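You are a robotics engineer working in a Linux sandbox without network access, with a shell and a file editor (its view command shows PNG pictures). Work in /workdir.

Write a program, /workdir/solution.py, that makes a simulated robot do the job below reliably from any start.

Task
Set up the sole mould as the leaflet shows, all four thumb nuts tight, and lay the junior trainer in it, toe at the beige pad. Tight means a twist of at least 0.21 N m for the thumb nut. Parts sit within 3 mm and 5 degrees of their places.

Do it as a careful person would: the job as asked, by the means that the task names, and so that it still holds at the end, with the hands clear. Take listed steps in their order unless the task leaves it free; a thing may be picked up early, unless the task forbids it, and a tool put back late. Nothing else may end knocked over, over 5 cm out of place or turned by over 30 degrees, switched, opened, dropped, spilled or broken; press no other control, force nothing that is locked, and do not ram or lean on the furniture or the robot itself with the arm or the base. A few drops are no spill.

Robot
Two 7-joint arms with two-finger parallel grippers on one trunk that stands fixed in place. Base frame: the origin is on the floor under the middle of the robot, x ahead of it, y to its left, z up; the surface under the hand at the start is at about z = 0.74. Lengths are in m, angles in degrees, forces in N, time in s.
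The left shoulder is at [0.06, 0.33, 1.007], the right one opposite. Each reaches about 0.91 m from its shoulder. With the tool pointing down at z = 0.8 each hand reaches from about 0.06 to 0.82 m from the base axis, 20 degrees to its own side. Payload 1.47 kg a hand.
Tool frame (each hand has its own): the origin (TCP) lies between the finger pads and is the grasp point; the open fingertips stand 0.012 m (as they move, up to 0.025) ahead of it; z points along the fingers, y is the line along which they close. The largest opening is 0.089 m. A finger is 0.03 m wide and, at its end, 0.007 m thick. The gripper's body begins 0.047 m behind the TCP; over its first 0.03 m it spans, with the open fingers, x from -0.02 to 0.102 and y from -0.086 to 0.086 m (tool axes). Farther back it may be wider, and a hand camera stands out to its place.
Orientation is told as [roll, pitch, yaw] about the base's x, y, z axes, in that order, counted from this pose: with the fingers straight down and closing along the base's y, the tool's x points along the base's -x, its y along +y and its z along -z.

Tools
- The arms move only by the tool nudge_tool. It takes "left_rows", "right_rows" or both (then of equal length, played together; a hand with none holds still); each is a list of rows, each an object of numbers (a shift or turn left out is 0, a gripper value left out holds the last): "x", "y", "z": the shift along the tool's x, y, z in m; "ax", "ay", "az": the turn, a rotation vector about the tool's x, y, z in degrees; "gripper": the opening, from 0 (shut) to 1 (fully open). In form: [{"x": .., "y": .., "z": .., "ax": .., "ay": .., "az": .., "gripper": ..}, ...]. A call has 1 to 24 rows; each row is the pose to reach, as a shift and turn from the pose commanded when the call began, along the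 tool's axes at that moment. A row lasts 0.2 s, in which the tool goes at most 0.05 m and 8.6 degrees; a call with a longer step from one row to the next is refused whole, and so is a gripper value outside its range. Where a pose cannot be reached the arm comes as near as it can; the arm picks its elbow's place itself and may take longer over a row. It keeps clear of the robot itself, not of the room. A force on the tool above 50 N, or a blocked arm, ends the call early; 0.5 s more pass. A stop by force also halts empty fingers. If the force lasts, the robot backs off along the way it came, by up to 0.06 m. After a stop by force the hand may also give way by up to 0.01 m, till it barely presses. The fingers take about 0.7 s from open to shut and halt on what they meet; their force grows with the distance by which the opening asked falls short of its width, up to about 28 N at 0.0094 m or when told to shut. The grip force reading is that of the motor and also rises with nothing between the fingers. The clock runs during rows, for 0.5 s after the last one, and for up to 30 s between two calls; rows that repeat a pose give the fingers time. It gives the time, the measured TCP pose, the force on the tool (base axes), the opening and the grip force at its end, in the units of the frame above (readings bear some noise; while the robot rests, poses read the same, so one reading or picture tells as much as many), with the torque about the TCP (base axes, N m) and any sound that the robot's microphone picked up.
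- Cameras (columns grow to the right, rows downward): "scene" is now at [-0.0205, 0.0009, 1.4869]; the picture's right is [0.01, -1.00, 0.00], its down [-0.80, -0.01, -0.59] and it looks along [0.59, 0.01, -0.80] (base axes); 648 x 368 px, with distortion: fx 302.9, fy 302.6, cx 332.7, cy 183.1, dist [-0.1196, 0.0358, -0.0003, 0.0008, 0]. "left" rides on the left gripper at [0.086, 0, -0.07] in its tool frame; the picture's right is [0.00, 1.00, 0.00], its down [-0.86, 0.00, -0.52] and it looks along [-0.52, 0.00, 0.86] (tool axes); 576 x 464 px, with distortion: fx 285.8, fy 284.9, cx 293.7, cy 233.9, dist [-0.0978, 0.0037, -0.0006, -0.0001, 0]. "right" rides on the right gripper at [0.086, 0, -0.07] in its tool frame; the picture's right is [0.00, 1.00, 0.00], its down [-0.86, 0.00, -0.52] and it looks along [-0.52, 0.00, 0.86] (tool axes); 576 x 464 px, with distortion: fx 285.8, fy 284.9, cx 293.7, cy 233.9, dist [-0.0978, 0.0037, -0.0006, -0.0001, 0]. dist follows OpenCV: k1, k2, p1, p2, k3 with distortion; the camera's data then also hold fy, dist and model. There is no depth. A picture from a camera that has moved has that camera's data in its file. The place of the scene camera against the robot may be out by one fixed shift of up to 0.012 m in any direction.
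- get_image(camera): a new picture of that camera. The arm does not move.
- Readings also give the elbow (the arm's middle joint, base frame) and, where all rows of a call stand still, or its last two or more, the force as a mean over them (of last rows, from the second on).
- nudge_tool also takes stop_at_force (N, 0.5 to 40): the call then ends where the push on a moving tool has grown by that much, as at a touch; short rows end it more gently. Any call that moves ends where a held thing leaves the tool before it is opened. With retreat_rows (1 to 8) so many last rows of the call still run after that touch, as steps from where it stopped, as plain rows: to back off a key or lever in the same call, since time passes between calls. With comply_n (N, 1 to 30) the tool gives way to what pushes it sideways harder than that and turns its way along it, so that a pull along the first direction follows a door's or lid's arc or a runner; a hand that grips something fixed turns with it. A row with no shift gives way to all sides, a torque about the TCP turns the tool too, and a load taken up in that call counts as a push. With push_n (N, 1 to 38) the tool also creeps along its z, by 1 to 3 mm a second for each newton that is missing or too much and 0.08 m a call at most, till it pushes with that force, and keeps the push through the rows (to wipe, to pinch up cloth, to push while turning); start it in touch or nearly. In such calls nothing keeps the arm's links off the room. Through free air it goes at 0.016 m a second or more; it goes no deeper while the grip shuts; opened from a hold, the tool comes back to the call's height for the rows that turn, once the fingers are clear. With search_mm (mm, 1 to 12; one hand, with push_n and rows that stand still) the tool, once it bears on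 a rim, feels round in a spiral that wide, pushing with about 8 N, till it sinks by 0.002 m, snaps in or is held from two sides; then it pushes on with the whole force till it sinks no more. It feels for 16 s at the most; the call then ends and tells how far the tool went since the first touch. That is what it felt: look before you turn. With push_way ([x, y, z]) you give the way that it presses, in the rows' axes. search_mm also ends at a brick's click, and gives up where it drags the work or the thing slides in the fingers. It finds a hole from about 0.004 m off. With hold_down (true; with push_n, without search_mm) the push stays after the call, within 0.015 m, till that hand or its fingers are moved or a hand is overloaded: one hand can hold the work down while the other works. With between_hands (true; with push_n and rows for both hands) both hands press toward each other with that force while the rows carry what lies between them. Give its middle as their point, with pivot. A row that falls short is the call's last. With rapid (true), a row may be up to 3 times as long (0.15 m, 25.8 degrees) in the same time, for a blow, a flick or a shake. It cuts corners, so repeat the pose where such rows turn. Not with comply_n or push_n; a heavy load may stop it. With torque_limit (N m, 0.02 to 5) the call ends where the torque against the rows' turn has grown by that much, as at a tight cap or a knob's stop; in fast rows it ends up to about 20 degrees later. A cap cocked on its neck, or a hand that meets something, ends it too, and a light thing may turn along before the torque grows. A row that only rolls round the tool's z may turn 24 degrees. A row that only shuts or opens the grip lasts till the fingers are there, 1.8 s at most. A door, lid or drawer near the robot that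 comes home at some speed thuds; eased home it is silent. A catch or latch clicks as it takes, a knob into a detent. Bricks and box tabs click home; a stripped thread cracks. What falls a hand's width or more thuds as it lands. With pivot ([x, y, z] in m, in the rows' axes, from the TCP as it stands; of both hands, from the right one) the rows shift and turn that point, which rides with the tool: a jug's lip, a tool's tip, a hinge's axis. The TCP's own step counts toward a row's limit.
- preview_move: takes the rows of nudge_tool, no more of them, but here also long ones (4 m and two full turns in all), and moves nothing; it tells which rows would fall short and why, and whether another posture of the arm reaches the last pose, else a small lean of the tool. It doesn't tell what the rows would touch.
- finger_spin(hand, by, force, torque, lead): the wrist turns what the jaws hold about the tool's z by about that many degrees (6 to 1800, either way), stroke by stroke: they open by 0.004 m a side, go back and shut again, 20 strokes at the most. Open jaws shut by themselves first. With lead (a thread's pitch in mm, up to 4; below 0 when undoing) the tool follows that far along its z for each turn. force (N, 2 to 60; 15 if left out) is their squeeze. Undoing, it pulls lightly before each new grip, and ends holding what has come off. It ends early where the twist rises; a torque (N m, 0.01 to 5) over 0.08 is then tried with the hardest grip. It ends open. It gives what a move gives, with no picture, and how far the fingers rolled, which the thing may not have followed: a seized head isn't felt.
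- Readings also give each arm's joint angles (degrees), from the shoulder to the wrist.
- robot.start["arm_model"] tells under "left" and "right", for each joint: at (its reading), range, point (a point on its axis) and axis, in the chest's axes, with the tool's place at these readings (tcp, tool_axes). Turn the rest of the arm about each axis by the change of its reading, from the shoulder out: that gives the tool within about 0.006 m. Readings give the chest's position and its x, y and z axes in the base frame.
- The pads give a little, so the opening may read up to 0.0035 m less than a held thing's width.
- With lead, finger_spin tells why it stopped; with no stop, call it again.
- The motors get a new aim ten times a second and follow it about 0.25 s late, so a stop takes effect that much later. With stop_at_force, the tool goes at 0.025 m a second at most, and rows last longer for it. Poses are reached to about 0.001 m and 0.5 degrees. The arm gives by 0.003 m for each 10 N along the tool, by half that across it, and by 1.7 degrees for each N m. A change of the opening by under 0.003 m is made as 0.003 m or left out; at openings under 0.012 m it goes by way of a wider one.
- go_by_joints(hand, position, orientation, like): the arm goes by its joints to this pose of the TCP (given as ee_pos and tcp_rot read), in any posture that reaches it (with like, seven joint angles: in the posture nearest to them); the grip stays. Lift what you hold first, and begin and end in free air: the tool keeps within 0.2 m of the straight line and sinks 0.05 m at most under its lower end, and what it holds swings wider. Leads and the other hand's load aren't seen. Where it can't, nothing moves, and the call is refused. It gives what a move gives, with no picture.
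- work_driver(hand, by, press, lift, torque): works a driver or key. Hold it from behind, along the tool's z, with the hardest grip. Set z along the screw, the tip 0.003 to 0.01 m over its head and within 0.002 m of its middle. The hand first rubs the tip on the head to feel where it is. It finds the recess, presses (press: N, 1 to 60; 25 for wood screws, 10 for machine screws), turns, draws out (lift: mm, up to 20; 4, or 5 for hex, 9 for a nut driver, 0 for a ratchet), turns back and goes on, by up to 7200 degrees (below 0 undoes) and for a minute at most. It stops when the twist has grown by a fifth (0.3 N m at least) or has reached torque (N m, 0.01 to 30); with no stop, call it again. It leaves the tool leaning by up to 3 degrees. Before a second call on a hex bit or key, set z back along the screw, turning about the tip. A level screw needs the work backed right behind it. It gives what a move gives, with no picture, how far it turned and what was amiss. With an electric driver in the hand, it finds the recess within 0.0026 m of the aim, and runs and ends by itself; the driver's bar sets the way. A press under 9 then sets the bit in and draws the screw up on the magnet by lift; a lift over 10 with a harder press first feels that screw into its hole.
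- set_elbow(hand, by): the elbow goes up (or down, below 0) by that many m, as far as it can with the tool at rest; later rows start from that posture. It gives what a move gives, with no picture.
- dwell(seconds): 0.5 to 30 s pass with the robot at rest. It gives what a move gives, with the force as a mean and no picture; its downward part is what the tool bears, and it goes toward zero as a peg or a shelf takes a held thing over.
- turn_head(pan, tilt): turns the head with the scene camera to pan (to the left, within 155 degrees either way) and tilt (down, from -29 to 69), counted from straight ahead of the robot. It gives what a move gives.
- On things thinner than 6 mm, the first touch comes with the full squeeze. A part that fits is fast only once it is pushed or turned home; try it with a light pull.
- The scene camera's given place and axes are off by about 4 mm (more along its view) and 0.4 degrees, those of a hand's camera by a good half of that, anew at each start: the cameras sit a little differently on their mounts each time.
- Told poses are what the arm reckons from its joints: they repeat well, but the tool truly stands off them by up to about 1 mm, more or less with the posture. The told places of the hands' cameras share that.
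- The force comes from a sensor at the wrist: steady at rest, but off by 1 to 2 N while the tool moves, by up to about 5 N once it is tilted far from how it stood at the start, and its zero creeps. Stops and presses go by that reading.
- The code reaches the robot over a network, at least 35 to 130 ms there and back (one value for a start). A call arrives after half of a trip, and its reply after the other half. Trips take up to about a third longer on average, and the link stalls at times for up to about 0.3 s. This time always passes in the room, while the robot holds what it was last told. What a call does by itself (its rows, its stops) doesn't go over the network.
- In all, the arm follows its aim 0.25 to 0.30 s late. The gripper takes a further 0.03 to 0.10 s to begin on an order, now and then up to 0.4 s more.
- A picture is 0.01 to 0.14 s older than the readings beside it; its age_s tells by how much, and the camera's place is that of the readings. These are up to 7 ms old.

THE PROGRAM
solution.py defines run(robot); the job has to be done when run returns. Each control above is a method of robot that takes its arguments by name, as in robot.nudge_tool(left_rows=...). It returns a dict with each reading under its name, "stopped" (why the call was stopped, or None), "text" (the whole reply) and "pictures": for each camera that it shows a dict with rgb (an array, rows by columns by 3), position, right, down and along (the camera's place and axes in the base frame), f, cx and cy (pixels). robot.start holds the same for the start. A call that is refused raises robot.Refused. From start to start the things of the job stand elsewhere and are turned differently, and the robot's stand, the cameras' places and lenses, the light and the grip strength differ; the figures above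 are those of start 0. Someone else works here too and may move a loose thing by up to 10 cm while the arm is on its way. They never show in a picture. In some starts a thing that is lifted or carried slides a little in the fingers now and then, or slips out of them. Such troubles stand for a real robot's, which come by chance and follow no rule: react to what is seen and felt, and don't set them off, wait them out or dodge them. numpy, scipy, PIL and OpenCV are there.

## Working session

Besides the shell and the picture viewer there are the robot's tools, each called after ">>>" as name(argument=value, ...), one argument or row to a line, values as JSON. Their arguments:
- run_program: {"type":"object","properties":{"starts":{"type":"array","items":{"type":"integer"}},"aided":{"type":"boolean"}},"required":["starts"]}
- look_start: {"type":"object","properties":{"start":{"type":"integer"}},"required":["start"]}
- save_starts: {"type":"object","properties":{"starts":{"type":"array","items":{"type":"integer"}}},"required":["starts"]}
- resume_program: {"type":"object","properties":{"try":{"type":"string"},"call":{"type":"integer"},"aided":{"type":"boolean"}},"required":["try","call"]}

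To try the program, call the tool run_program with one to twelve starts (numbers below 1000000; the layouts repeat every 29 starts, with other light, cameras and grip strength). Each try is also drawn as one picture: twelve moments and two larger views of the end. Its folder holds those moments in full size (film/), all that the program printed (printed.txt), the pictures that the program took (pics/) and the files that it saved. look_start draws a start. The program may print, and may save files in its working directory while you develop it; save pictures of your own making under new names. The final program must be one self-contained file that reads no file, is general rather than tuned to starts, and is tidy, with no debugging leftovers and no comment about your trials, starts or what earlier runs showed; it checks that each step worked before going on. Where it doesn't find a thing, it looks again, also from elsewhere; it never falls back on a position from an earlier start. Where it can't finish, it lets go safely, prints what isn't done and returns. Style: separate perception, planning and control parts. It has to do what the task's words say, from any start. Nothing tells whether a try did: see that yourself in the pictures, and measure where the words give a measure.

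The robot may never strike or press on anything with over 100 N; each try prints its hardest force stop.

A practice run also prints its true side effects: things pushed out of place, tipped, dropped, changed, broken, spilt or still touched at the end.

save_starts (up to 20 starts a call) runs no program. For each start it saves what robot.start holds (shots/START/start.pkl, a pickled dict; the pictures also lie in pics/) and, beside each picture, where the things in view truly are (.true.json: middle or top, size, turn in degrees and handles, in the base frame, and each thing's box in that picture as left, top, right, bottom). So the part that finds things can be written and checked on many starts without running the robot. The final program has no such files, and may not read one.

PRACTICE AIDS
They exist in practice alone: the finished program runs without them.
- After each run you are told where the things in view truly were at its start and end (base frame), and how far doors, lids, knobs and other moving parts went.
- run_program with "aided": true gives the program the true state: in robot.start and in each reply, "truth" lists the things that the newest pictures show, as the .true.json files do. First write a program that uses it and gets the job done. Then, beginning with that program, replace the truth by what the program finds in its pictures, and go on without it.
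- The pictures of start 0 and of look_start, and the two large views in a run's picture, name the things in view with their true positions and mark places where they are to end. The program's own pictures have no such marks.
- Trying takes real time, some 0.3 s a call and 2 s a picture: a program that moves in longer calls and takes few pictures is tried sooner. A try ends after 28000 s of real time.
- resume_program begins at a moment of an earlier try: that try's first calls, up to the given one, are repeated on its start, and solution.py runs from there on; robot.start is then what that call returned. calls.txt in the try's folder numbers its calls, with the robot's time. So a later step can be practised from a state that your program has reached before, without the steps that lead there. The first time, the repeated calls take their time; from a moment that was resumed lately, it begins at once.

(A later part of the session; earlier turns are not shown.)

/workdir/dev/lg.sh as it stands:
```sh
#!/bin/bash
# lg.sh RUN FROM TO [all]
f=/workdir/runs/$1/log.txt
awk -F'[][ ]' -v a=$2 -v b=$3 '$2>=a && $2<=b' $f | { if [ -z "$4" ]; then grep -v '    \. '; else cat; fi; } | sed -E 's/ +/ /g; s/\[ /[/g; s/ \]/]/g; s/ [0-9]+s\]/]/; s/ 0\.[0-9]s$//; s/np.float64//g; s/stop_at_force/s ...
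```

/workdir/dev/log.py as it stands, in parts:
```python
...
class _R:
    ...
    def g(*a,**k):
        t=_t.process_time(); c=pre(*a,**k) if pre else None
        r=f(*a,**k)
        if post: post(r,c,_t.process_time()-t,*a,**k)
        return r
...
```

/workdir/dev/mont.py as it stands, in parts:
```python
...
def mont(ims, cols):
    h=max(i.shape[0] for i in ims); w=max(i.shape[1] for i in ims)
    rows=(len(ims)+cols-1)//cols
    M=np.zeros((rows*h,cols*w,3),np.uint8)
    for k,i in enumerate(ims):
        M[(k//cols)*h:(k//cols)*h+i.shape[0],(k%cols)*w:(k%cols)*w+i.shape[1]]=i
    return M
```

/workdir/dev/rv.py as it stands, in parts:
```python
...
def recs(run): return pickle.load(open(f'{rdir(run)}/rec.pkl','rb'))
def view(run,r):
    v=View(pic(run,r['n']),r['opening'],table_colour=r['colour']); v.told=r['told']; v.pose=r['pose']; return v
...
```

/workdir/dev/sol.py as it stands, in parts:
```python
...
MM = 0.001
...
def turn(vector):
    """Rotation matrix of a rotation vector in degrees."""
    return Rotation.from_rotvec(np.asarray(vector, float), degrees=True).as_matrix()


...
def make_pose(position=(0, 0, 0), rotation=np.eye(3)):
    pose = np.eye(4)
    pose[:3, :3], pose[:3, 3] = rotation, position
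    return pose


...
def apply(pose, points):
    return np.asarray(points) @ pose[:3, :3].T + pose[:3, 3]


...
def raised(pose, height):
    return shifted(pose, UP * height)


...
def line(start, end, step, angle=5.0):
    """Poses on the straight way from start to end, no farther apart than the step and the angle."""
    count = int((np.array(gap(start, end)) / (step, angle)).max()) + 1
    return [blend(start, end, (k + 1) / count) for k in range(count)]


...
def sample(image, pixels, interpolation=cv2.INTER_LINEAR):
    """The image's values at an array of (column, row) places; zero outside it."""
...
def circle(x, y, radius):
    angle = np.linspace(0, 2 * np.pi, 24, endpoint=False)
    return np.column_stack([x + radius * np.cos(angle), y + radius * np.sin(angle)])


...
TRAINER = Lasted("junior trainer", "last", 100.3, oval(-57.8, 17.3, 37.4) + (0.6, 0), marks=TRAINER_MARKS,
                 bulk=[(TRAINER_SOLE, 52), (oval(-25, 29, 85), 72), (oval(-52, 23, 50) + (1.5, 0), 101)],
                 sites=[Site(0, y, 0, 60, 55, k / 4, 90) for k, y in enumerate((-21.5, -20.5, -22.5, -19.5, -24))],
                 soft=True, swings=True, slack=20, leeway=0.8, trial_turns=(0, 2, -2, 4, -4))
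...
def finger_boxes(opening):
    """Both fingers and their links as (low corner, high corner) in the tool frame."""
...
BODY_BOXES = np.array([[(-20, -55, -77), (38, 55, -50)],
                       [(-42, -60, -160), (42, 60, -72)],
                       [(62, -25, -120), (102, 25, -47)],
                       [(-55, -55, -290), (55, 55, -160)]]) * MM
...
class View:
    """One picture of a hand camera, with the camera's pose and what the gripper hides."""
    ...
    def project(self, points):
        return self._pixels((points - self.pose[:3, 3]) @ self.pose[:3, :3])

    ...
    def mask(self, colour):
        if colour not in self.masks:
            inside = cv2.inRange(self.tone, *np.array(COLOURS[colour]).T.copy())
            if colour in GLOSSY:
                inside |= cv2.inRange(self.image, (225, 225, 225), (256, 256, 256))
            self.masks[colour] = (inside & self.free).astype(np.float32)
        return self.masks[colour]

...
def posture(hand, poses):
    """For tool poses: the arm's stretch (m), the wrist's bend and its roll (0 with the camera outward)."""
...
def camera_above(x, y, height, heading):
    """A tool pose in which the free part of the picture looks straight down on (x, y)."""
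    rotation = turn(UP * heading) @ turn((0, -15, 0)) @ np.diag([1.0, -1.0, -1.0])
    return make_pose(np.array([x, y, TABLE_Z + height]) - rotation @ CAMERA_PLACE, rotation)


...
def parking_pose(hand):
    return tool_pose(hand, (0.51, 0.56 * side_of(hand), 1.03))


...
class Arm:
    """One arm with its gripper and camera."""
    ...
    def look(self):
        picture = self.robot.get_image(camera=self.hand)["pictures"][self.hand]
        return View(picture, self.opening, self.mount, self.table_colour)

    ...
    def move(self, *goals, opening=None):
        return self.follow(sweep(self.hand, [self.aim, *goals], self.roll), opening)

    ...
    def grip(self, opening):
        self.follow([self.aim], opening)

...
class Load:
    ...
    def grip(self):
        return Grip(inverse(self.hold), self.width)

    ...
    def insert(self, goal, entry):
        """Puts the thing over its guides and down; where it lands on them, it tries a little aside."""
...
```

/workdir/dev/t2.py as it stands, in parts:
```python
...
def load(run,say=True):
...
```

View /workdir/tmp/a.png

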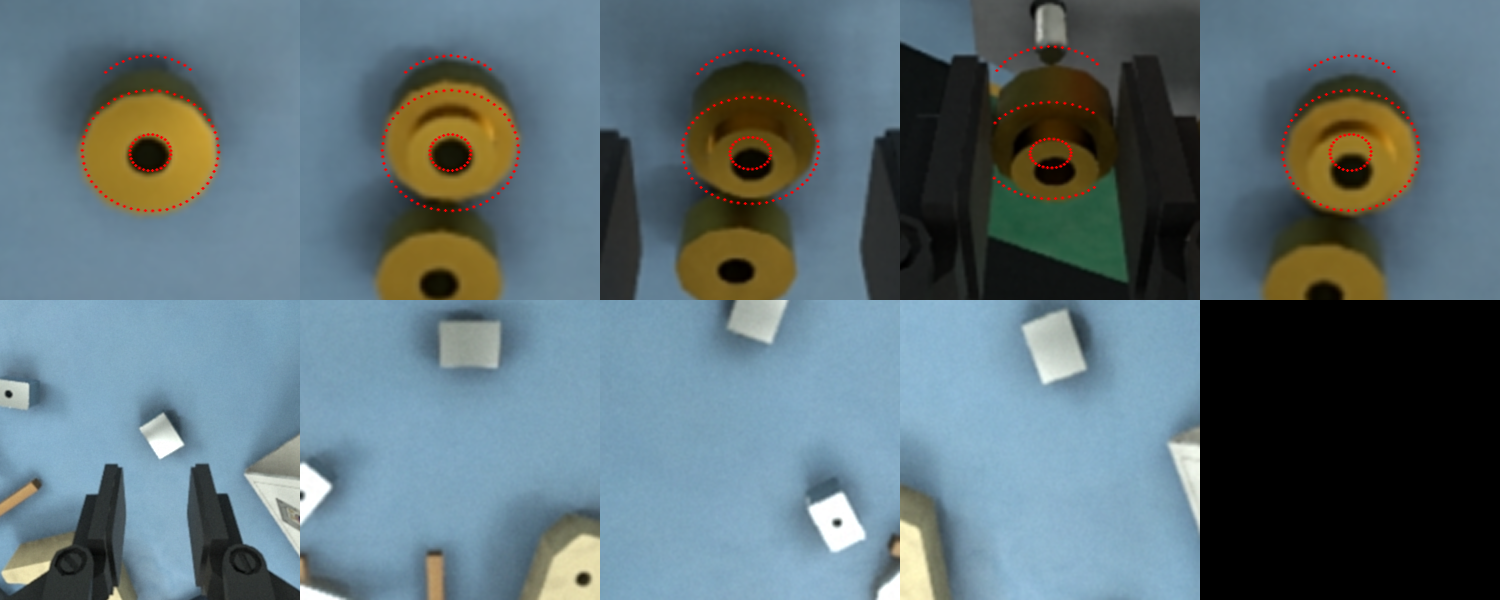

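```bash
cd /workdir/dev; W=190 ./lg.sh 021_start20 215 305 | sed -E 's/ skew 0//; s/ open \+[0-9]+//; s/tilt 0\.[0-9]//g' | grep -v "check " | cut -c1-185; echo; W=170 ./lg.sh 021_start3 595 700 | grep -E "PLAN|swing|MISHAP|rest" | sed -E 's/ skew 0//; s/ open \+[0-9]+//; s/tilt 0\.[0-9]//g'
```

```text
[215] held yellow side pad sup 0.98 shown 0.50 [-0.09 2.11] d(tool) [-0.14 0.36 0.02] [0.01 0.05 0.18] vs truth [-0.28 -0.49 0.2] -0.3 tilt 1
[217] lower from [0.58 -0.85 22.9] [-0.17 -0.01 -0.2] to 0.1 of 16.0 [0.58 -0.45 0.1] [-0.17 -0.01 -0.2]
[218] held yellow side pad sup 1.00 shown 0.50 [-0.08 1.66] d(tool) [-0.5 0.19 0.] [0.01 -0.01 0.15] vs truth [0.05 -0.61 0.11] -0.3 tilt 1
[221] rest yellow side pad sup 1.00 shown 1.00 d [0.45 0.31 -0.25] [0. -0.08 -0.17] goal vs truth [-0.19 -0.41 0.] -0.1 tilt 0
[221] PLAN beige toe pad left at [-6. 22.] lean 32 cost 3.1 [669.65 209.49 740.] yaw 92.2  -> [725.48 9.47 758.08] yaw -89.9 
[233] held beige toe pad SLID sup 1.00 shown 0.55 [-0.02 3.76] d(tool) [-0.31 1.69 1.94] [-0.3 1.02 0.55] vs truth [-0.34 -0.26 0.63] -0.2 tilt 0
[233] MISHAP the beige toe pad cannot be put in as it is held
[240] rest beige toe pad sup 1.00 shown 0.86 d [-0.35 -1.37 0.09] [-0.07 0. 0.1] goal vs truth [0.64 0.45 0.15] 0.3 tilt 0
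[240] PLAN beige toe pad left at [-6. 22.] lean 40 cost 3.7 [670.28 208.08 740.24] yaw 92.4  -> [725.48 9.47 758.08] yaw -89.9 
[251] held beige toe pad sup 0.87 shown 0.51 [0.1 2.83] d(tool) [-0.07 0.66 -0.04] [-0.55 0.26 0.77] vs truth [-0.68 -0.27 -0.31] 0.2 tilt 0
[253] lower from [0.22 0.67 69.38] [-0.19 -0.11 -0.13] to -0.1 of 62.5 [-0.34 -0.05 -0.09] [-0.19 -0.04 -0.1]
[254] held beige toe pad sup 0.83 shown 0.51 [0.12 2.84] d(tool) [-0.04 0.62 0.02] [-0.66 0.5 0.85] vs truth [0.16 -0.45 -1.04] -0.2 tilt 0
[257] rest beige toe pad sup 0.86 shown 0.87 d [-0.44 -0.63 -0.05] [-0.03 -0.01 -0.12] goal vs truth [0.46 0.49 0.08] 0.1 tilt 0
[257] PLAN grey heel pad right at [0. -22.] lean 0 cost 0.6 [468.61 204.15 739.95] yaw 153.5  -> [483.9 9.74 757.86] yaw -90.1 
[269] held grey heel pad sup 0.94 shown 0.62 [-0.02 7.88] d(tool) [0.88 0.38 0.03] [0.08 -0.11 -0.12] vs truth [0.44 1.3 0.2] -0.2 tilt 0
[271] lower from [-0.3 -0.75 69.95] [-0.29 0.14 -0.11] to 0.1 of 62.5 [0.4 -0.05 0.15] [-0.29 0.14 -0.11]
[272] held grey heel pad sup 0.92 shown 0.63 [0.13 -1.33] d(tool) [-0.43 -0.13 -0.05] [-0.01 -0.48 0.01] vs truth [-0.22 -0.36 -0.91] -0.3 tilt 0
[275] rest grey heel pad sup 0.82 shown 0.85 d [-0.44 -0.44 0.21] [-0.06 -0.01 -0.18] goal vs truth [-0.12 0.75 -0.14] -0.1 tilt 0
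[275] PLAN toe clamp plate left at [-3. 24.] lean 32 cost 3.6 [610.53 411.85 751.3] yaw -75.5  -> [725.45 9.51 800.08] yaw -89.9 
[284] MISHAP the toe clamp plate cannot be put in as it is held
[290] rest toe clamp plate sup 1.00 shown 0.88 d [0.09 -0.56 0.01] [-0.03 -0.03 0.07] goal vs truth [0. 0. 0.] -0.0 tilt 0
[290] PLAN toe clamp plate left at [-3. 24.] lean -32 cost 3.9 [584.09 531.44 740.01] yaw -29.9  -> [725.45 9.51 800.08] yaw -89.9 
[301] held toe clamp plate sup 0.99 shown 0.75 [0.11 0.] d(tool) [-0.34 0.16 0.01] [0.08 -0.08 -0.17] vs truth [0.07 -1. 0.12] 0.3 tilt 0
[303] lower from [1.09 0.85 26.78] [-0.15 0.02 0.26] to 0.5 of 20.5 [0.79 0.35 0.48] [-0.15 0.02 0.26]
[304] held toe clamp plate sup 0.96 shown 0.75 [0.1 0.] d(tool) [-0.48 0.14 -0.] [0.16 -0.07 -0.09] vs truth [0.22 -1.24 0.64] 0.2 tilt 0

[597] PLAN junior trainer right at [2. -22.] lean 0 cost 0.1 [634.49 -468.22 740.03] yaw -147.3  -> [555.36 9.4 767.99] yaw -90.2 
[607] swing 40 squash 19 vs truth [-0.8 -0.57 -1.21] -0.4 tilt 1
[607] MISHAP the junior trainer hangs askew
[613] rest junior trainer sup 0.88 shown 1.00 d [0.63 0.25 -0.11] [-0.01 -0.02 -0.12] goal vs truth [-0.48 -0.13 -1.23] 0.4 tilt 0
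[613] PLAN junior trainer right at [2. -20.] lean 0 cost 0.3 [634.14 -468.87 739.52] yaw -147.8  -> [555.36 9.4 767.99] yaw -90.2 
[622] swing 39 squash 18 vs truth [-1.71 -0.59 -1.34] 0.1 tilt 0
[622] MISHAP the junior trainer hangs askew
[628] rest junior trainer sup 0.88 shown 1.00 d [0.8 0.41 0.06] [0.03 -0. -0.28] goal vs truth [-0.58 -0.89 -1.42] -0.1 tilt 0
[628] PLAN junior trainer right at [2. -22.] lean 0 cost 0.5 [634.21 -469.45 739.49] yaw -148.4  -> [555.36 9.4 767.99] yaw -90.2 
[637] swing 40 squash 20 vs truth [-1.17 -0.86 -0.82] -0.4 tilt 0
[637] MISHAP the junior trainer hangs askew
[643] rest junior trainer sup 0.79 shown 1.00 d [0.96 0.08 0.04] [0.01 -0. -0.52] goal vs truth [-1.5 -0.4 -1.43] 0.3 tilt 0
[643] PLAN junior trainer right at [2. -20.] lean 0 cost 0.8 [634.45 -470.3 739.46] yaw -149.2  -> [555.36 9.4 767.99] yaw -90.2 
[652] swing 33 squash 18 vs truth [-1.29 -0.77 -1.06] -0.0 tilt 0
[652] MISHAP the junior trainer hangs askew
[658] rest junior trainer sup 0.91 shown 1.00 d [0.83 -0.18 0.39] [0.04 -0. 0.09] goal vs truth [-1.09 -0.21 -1.64] -0.2 tilt 0
[658] PLAN junior trainer right at [2. -24.] lean 0 cost 1.0 [634.73 -471.37 739.6] yaw -149.1  -> [555.36 9.4 767.99] yaw -90.2 
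[667] swing 40 squash 18 vs truth [-1.55 -0.49 -0.82] -1.1 tilt 0
[667] MISHAP the junior trainer hangs askew
[673] rest junior trainer sup 0.94 shown 1.00 d [1.84 1.06 -0.06] [0.06 0.02 0.92] goal vs truth [-1.66 -0.85 -1.43] -1.3 tilt 0
[673] PLAN junior trainer right at [2. -22.] lean 0 cost 1.4 [636.17 -471.77 739.36] yaw -148.3  -> [555.36 9.4 767.99] yaw -90.2 
[683] swing 0 squash 20 vs truth [-0.4 -0.56 0.16] -0.6 tilt 0
[685] swing 0 squash 20 vs truth [0.54 -1.09 -0.16] -0.4 tilt 1
[688] swing 0 squash 20 vs truth [0.09 -1.39 0.11] -0.4 tilt 0
[691] rest junior trainer sup 0.64 shown 1.00 d [0.52 -1.67 0.07] [0. 0.02 -2.67] goal vs truth [-0.58 -1.59 -0.86] -0.2 tilt 0
```

```bash
cd /workdir/dev; for s in 20 3 14 15 16 17; do echo "$s: $(grep -E 'meets|STROKES' /workdir/runs/021_start$s/log.txt | sed -E 's/.*STROKES.*, (-?[0-9]+), -?[0-9]+, [0-9]+\)\].*/| L\1/; s/.*meets ([0-9.]+) (.).*/\1\2/' | tr '\n' ' ') grip $(grep -oE 'w 0\.0[0-9]+ 2[0-9]\.[0-9]' /workdir/runs/021_start$s/log.txt | head -1)"; done
```

```text
20: | L16 0.32F 0.32F 0.32F 0.32F 0.28T 0.32F | L16 0.32F 0.32F 0.32T 0.32F 0.28F 0.26T 0.32F | L0 0.32F 0.32F 0.32T 0.32F 0.28T 0.32F | L0 0.32F 0.32F 0.32F 0.32F 0.28T 0.32F  grip w 0.0584 21.0
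3: | L0 0.32T 0.32T | L8 0.32T 0.32T | L0 0.32F 0.32T 0.32T | L0 0.32T 0.32T  grip w 0.0584 24.2
14: | L0 0.32T 0.32T | L0 0.32T 0.32F 0.32T | L0 0.32T 0.32T | L0 0.32T 0.32F 0.32T  grip w 0.0584 27.7
15: | L0 0.32T 0.32T | L8 0.32T 0.32F 0.32T | L0 0.32T 0.32F 0.32T | L0 0.32T 0.32T  grip w 0.0584 27.8
16: | L0 0.32T 0.32T | L8 0.32T 0.32T | L0 0.32T 0.32F 0.32T | L0 0.32T 0.32T  grip w 0.0584 27.6
17: | L0 0.32T 0.32T | L8 0.32T 0.32T | L0 0.32T 0.32T | L0 0.32F 0.32T 0.32T  grip w 0.0584 27.6
```

```bash
cd /workdir/dev; cat > /tmp/q3.py <<'E'
from rv import *
run='021_start3'
R={r['n']:r for r in recs(run)}
ims=[]
for n in (607,683):
    r=R[n]; v=view(run,r); im=np.clip(v.image,0,255).astype(np.uint8)[...,::-1].copy()
    ims.append(im.copy()[100:440,100:480]); m=v.mask('shaded last')>0; im[m]=(0,0,255)
    s=TRAINER; P=apply(r['expected'],s.edges[:s.rim_count,:3])
    for u,w in v.project(P): cv2.circle(im,(int(u),int(w)),1,(0,255,0),-1)
    ims.append(im[100:440,100:480]); print(v.tone[300:380:10,290])
cv2.imwrite('/workdir/tmp/a.png',mont(ims,4))
E
./py /tmp/q3.py
```

```text
[[ 0.36 -0.05 -1.58]
 [-1.17  0.3  -0.45]
 [ 0.2  -0.05 -1.82]
 [ 0.4  -0.07 -1.75]
 [ 0.37 -0.05 -1.82]
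 [-0.83  0.19 -1.19]
 [-0.4   0.03 -1.03]
 [ 0.49  0.06 -1.47]]
[[ 0.54  0.14 -0.16]
 [ 0.53  0.13 -0.21]
 [ 0.53  0.13 -0.28]
 [ 0.54  0.14 -0.48]
 [ 0.53  0.11 -0.5 ]
 [ 0.51  0.1  -0.59]
 [ 0.53  0.12 -0.59]
 [ 0.51  0.08 -0.57]]
```

View /workdir/tmp/a.png

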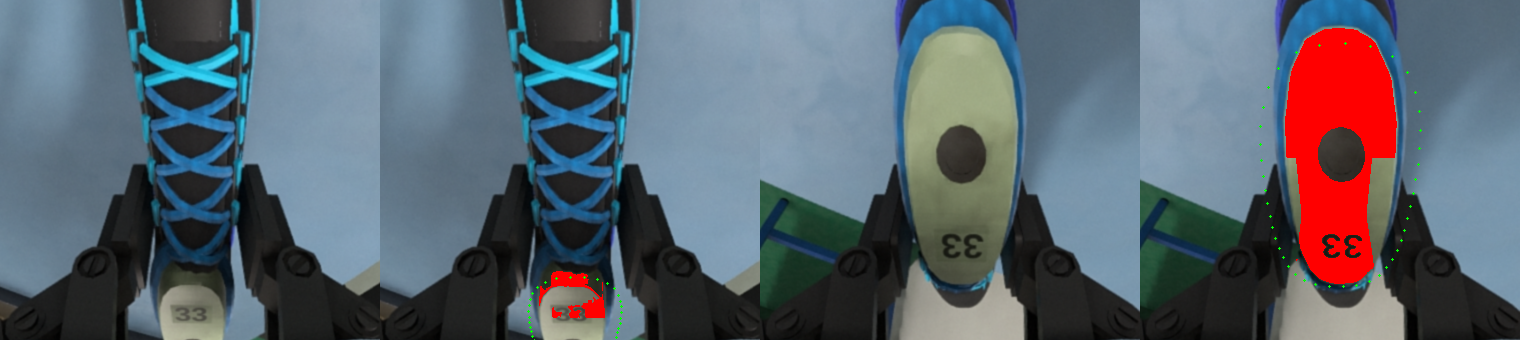

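```bash
cd /workdir/dev; cat build.py; cat > x_grip.py <<'E'
import pickle
def run(robot):
    l,r=Arm(robot,'left'),Arm(robot,'right')
    l.move(parking_pose('left'))
    P=make_pose((0.52,-0.04,0.99),np.column_stack([(0,0,-1),(-1,0,0),(0,1,0)]))
    P=P@make_pose(rotation=turn((0,10,0))) if (P@make_pose(rotation=turn((0,10,0))))[2,2]<0 else P@make_pose(rotation=turn((0,-10,0)))
    print(np.linalg.det(P[:3,:3]),posture('right',P))
    print(r.move(raised(r.aim,0.0),P), r.readings['stopped'])
    print(l.move(camera_above(0.52,-0.07,0.45,-90)))
    out=[]
    for o in (0.0887,0.06,0.044,0.03,0.015):
        r.grip(o); v=l.look(); out.append((r.opening,r.pose,v))
    pickle.dump([(o,p,v.pose,v.focal,v.centre,v.distortion,v.image.astype(np.uint8)) for o,p,v in out],open('g.pkl','wb'))
E
python3 build.py x_grip.py; python3 - <<'E'
import sys; sys.path.insert(0,'.')
from sol import *
P=make_pose((0.52,-0.04,0.99),np.column_stack([(0,0,-1),(-1,0,0),(0,1,0)]))
print(np.linalg.det(P[:3,:3]),posture('right',P)); Q=camera_above(0.52,-0.07,0.45,-90); print(Q.round(3),posture('left',Q))
E
```

```text
import glob,sys
src=''.join(open(f).read() for f in sorted(glob.glob('/workdir/dev/parts/*.py')))
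open('/workdir/dev/sol.py','w').write(src.rstrip()+'\n')
if len(sys.argv)>1:
    extra=''.join('\n\n'+open('/workdir/dev/'+f).read() for f in sys.argv[1:] if f!='final')
    open('/workdir/solution.py','w').write(src.rstrip()+'\n'+extra)
1.0 (np.float64(0.3867121260913592), np.float64(23.63199809281998), np.float64(87.88351048437012))
[[ 0.    -1.     0.     0.52 ]
 [-0.966 -0.    -0.259 -0.005]
 [ 0.259  0.    -0.966  1.1  ]
 [ 0.     0.     0.     1.   ]] (np.float64(0.5596995210860035), np.float64(76.12660412190309), np.float64(52.91276310799514))
```

>>> run_program(
  starts=[0],
  aided=true,
)

```text
start 0: the program ran to its end; ended at 27 s after 15 calls; force stops 0; side effects: none; picture: runs/022_start0/film.png
truly, at the start (base frame, m): brown sole pad middle [0.495, -0.24, 0.745], turned -90.0 degrees; wall block middle [0.766, 0.233, 0.752], turned 3.0 degrees; wall block middle [0.767, 0.29, 0.752], turned -146.0 degrees; wall block middle [0.889, 0.321, 0.752], turned -23.0 degrees; wall block middle [0.502, 0.534, 0.752], turned -100.0 degrees; wall block middle [0.351, 0.391, 0.752], turned -170.0 degrees; wall block middle [0.833, 0.401, 0.752], turned -77.0 degrees; slotted cover middle [0.759, -0.054, 0.744], turned 175.0 degrees; slotted cover middle [0.623, -0.115, 0.744], turned -102.0 degrees; yellow side pad middle [0.419, -0.109, 0.765], turned -99.0 degrees; yellow side pad middle [0.433, -0.17, 0.765], turned -87.0 degrees; grey heel pad middle [0.397, 0.288, 0.761], turned 179.0 degrees; beige toe pad middle [0.599, 0.27, 0.761], turned -138.0 degrees; heel clamp plate middle [0.441, 0.424, 0.755], turned -92.0 degrees; toe clamp plate middle [0.637, 0.567, 0.743], turned -27.0 degrees; junior trainer middle [0.575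, -0.391, 0.791], turned -59.0 degrees
truly, at the end (base frame, m): brown sole pad middle [0.495, -0.24, 0.745], turned -90.0 degrees; wall block middle [0.766, 0.233, 0.752], turned 3.0 degrees; wall block middle [0.767, 0.29, 0.752], turned -146.0 degrees; wall block middle [0.889, 0.321, 0.752], turned -23.0 degrees; wall block middle [0.502, 0.534, 0.752], turned -100.0 degrees; wall block middle [0.351, 0.391, 0.752], turned -170.0 degrees; wall block middle [0.833, 0.401, 0.752], turned -77.0 degrees; slotted cover middle [0.759, -0.054, 0.744], turned 175.0 degrees; slotted cover middle [0.623, -0.115, 0.744], turned -102.0 degrees; yellow side pad middle [0.419, -0.109, 0.765], turned -99.0 degrees; yellow side pad middle [0.433, -0.17, 0.765], turned -87.0 degrees; grey heel pad middle [0.397, 0.288, 0.761], turned 179.0 degrees; beige toe pad middle [0.599, 0.27, 0.761], turned -138.0 degrees; heel clamp plate middle [0.441, 0.424, 0.755], turned -92.0 degrees; toe clamp plate middle [0.637, 0.567, 0.743], turned -27.0 degrees; junior trainer middle [0.575, -0.391, 0.791], turned -59.0 degrees
1.0000000000000002 (np.float64(0.38746056359953956), np.float64(23.92451760115441), np.float64(94.17967581637606))
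True None
True
```

```bash
cd /workdir/dev; cat > /tmp/q4.py <<'E'
from rv import *
G=pickle.load(open('/workdir/runs/022_start0/g.pkl','rb')); ims=[]
for o,p,pose,f,c,d,im in G[::1]:
    v=View.__new__(View); v.pose=pose; v.focal=f; v.centre=c; v.distortion=d
    ys,zs=np.meshgrid(np.arange(-100,100,.4),np.arange(-130,35,.4)); P=apply(p,np.dstack([np.full(ys.shape,-10.),ys,zs])*MM)
    I=sample(im.astype(np.float32),v.project(P),cv2.INTER_CUBIC); I=(np.clip(I/255,0,1)**.6*255).astype(np.uint8)[...,::-1].copy()
    for lo,hi in list(finger_boxes(o))+list(BODY_BOXES[:2]):
        cv2.rectangle(I,(int((lo[1]/MM+100)/.4),int((lo[2]/MM+130)/.4)),(int((hi[1]/MM+100)/.4),int((hi[2]/MM+130)/.4)),(0,0,255),1)
    for y in range(-90,100,10): cv2.line(I,(int((y+100)/.4),0),(int((y+100)/.4),8 if y%50 else 20),(0,255,0))
    cv2.putText(I,'%.0f'%(o*1000),(4,40),0,.6,(255,255,0)); ims.append(I)
cv2.imwrite('/workdir/tmp/a.png',mont([ims[k] for k in (0,2,4)],3))
E
./py /tmp/q4.py
```

```text
(no output)
```

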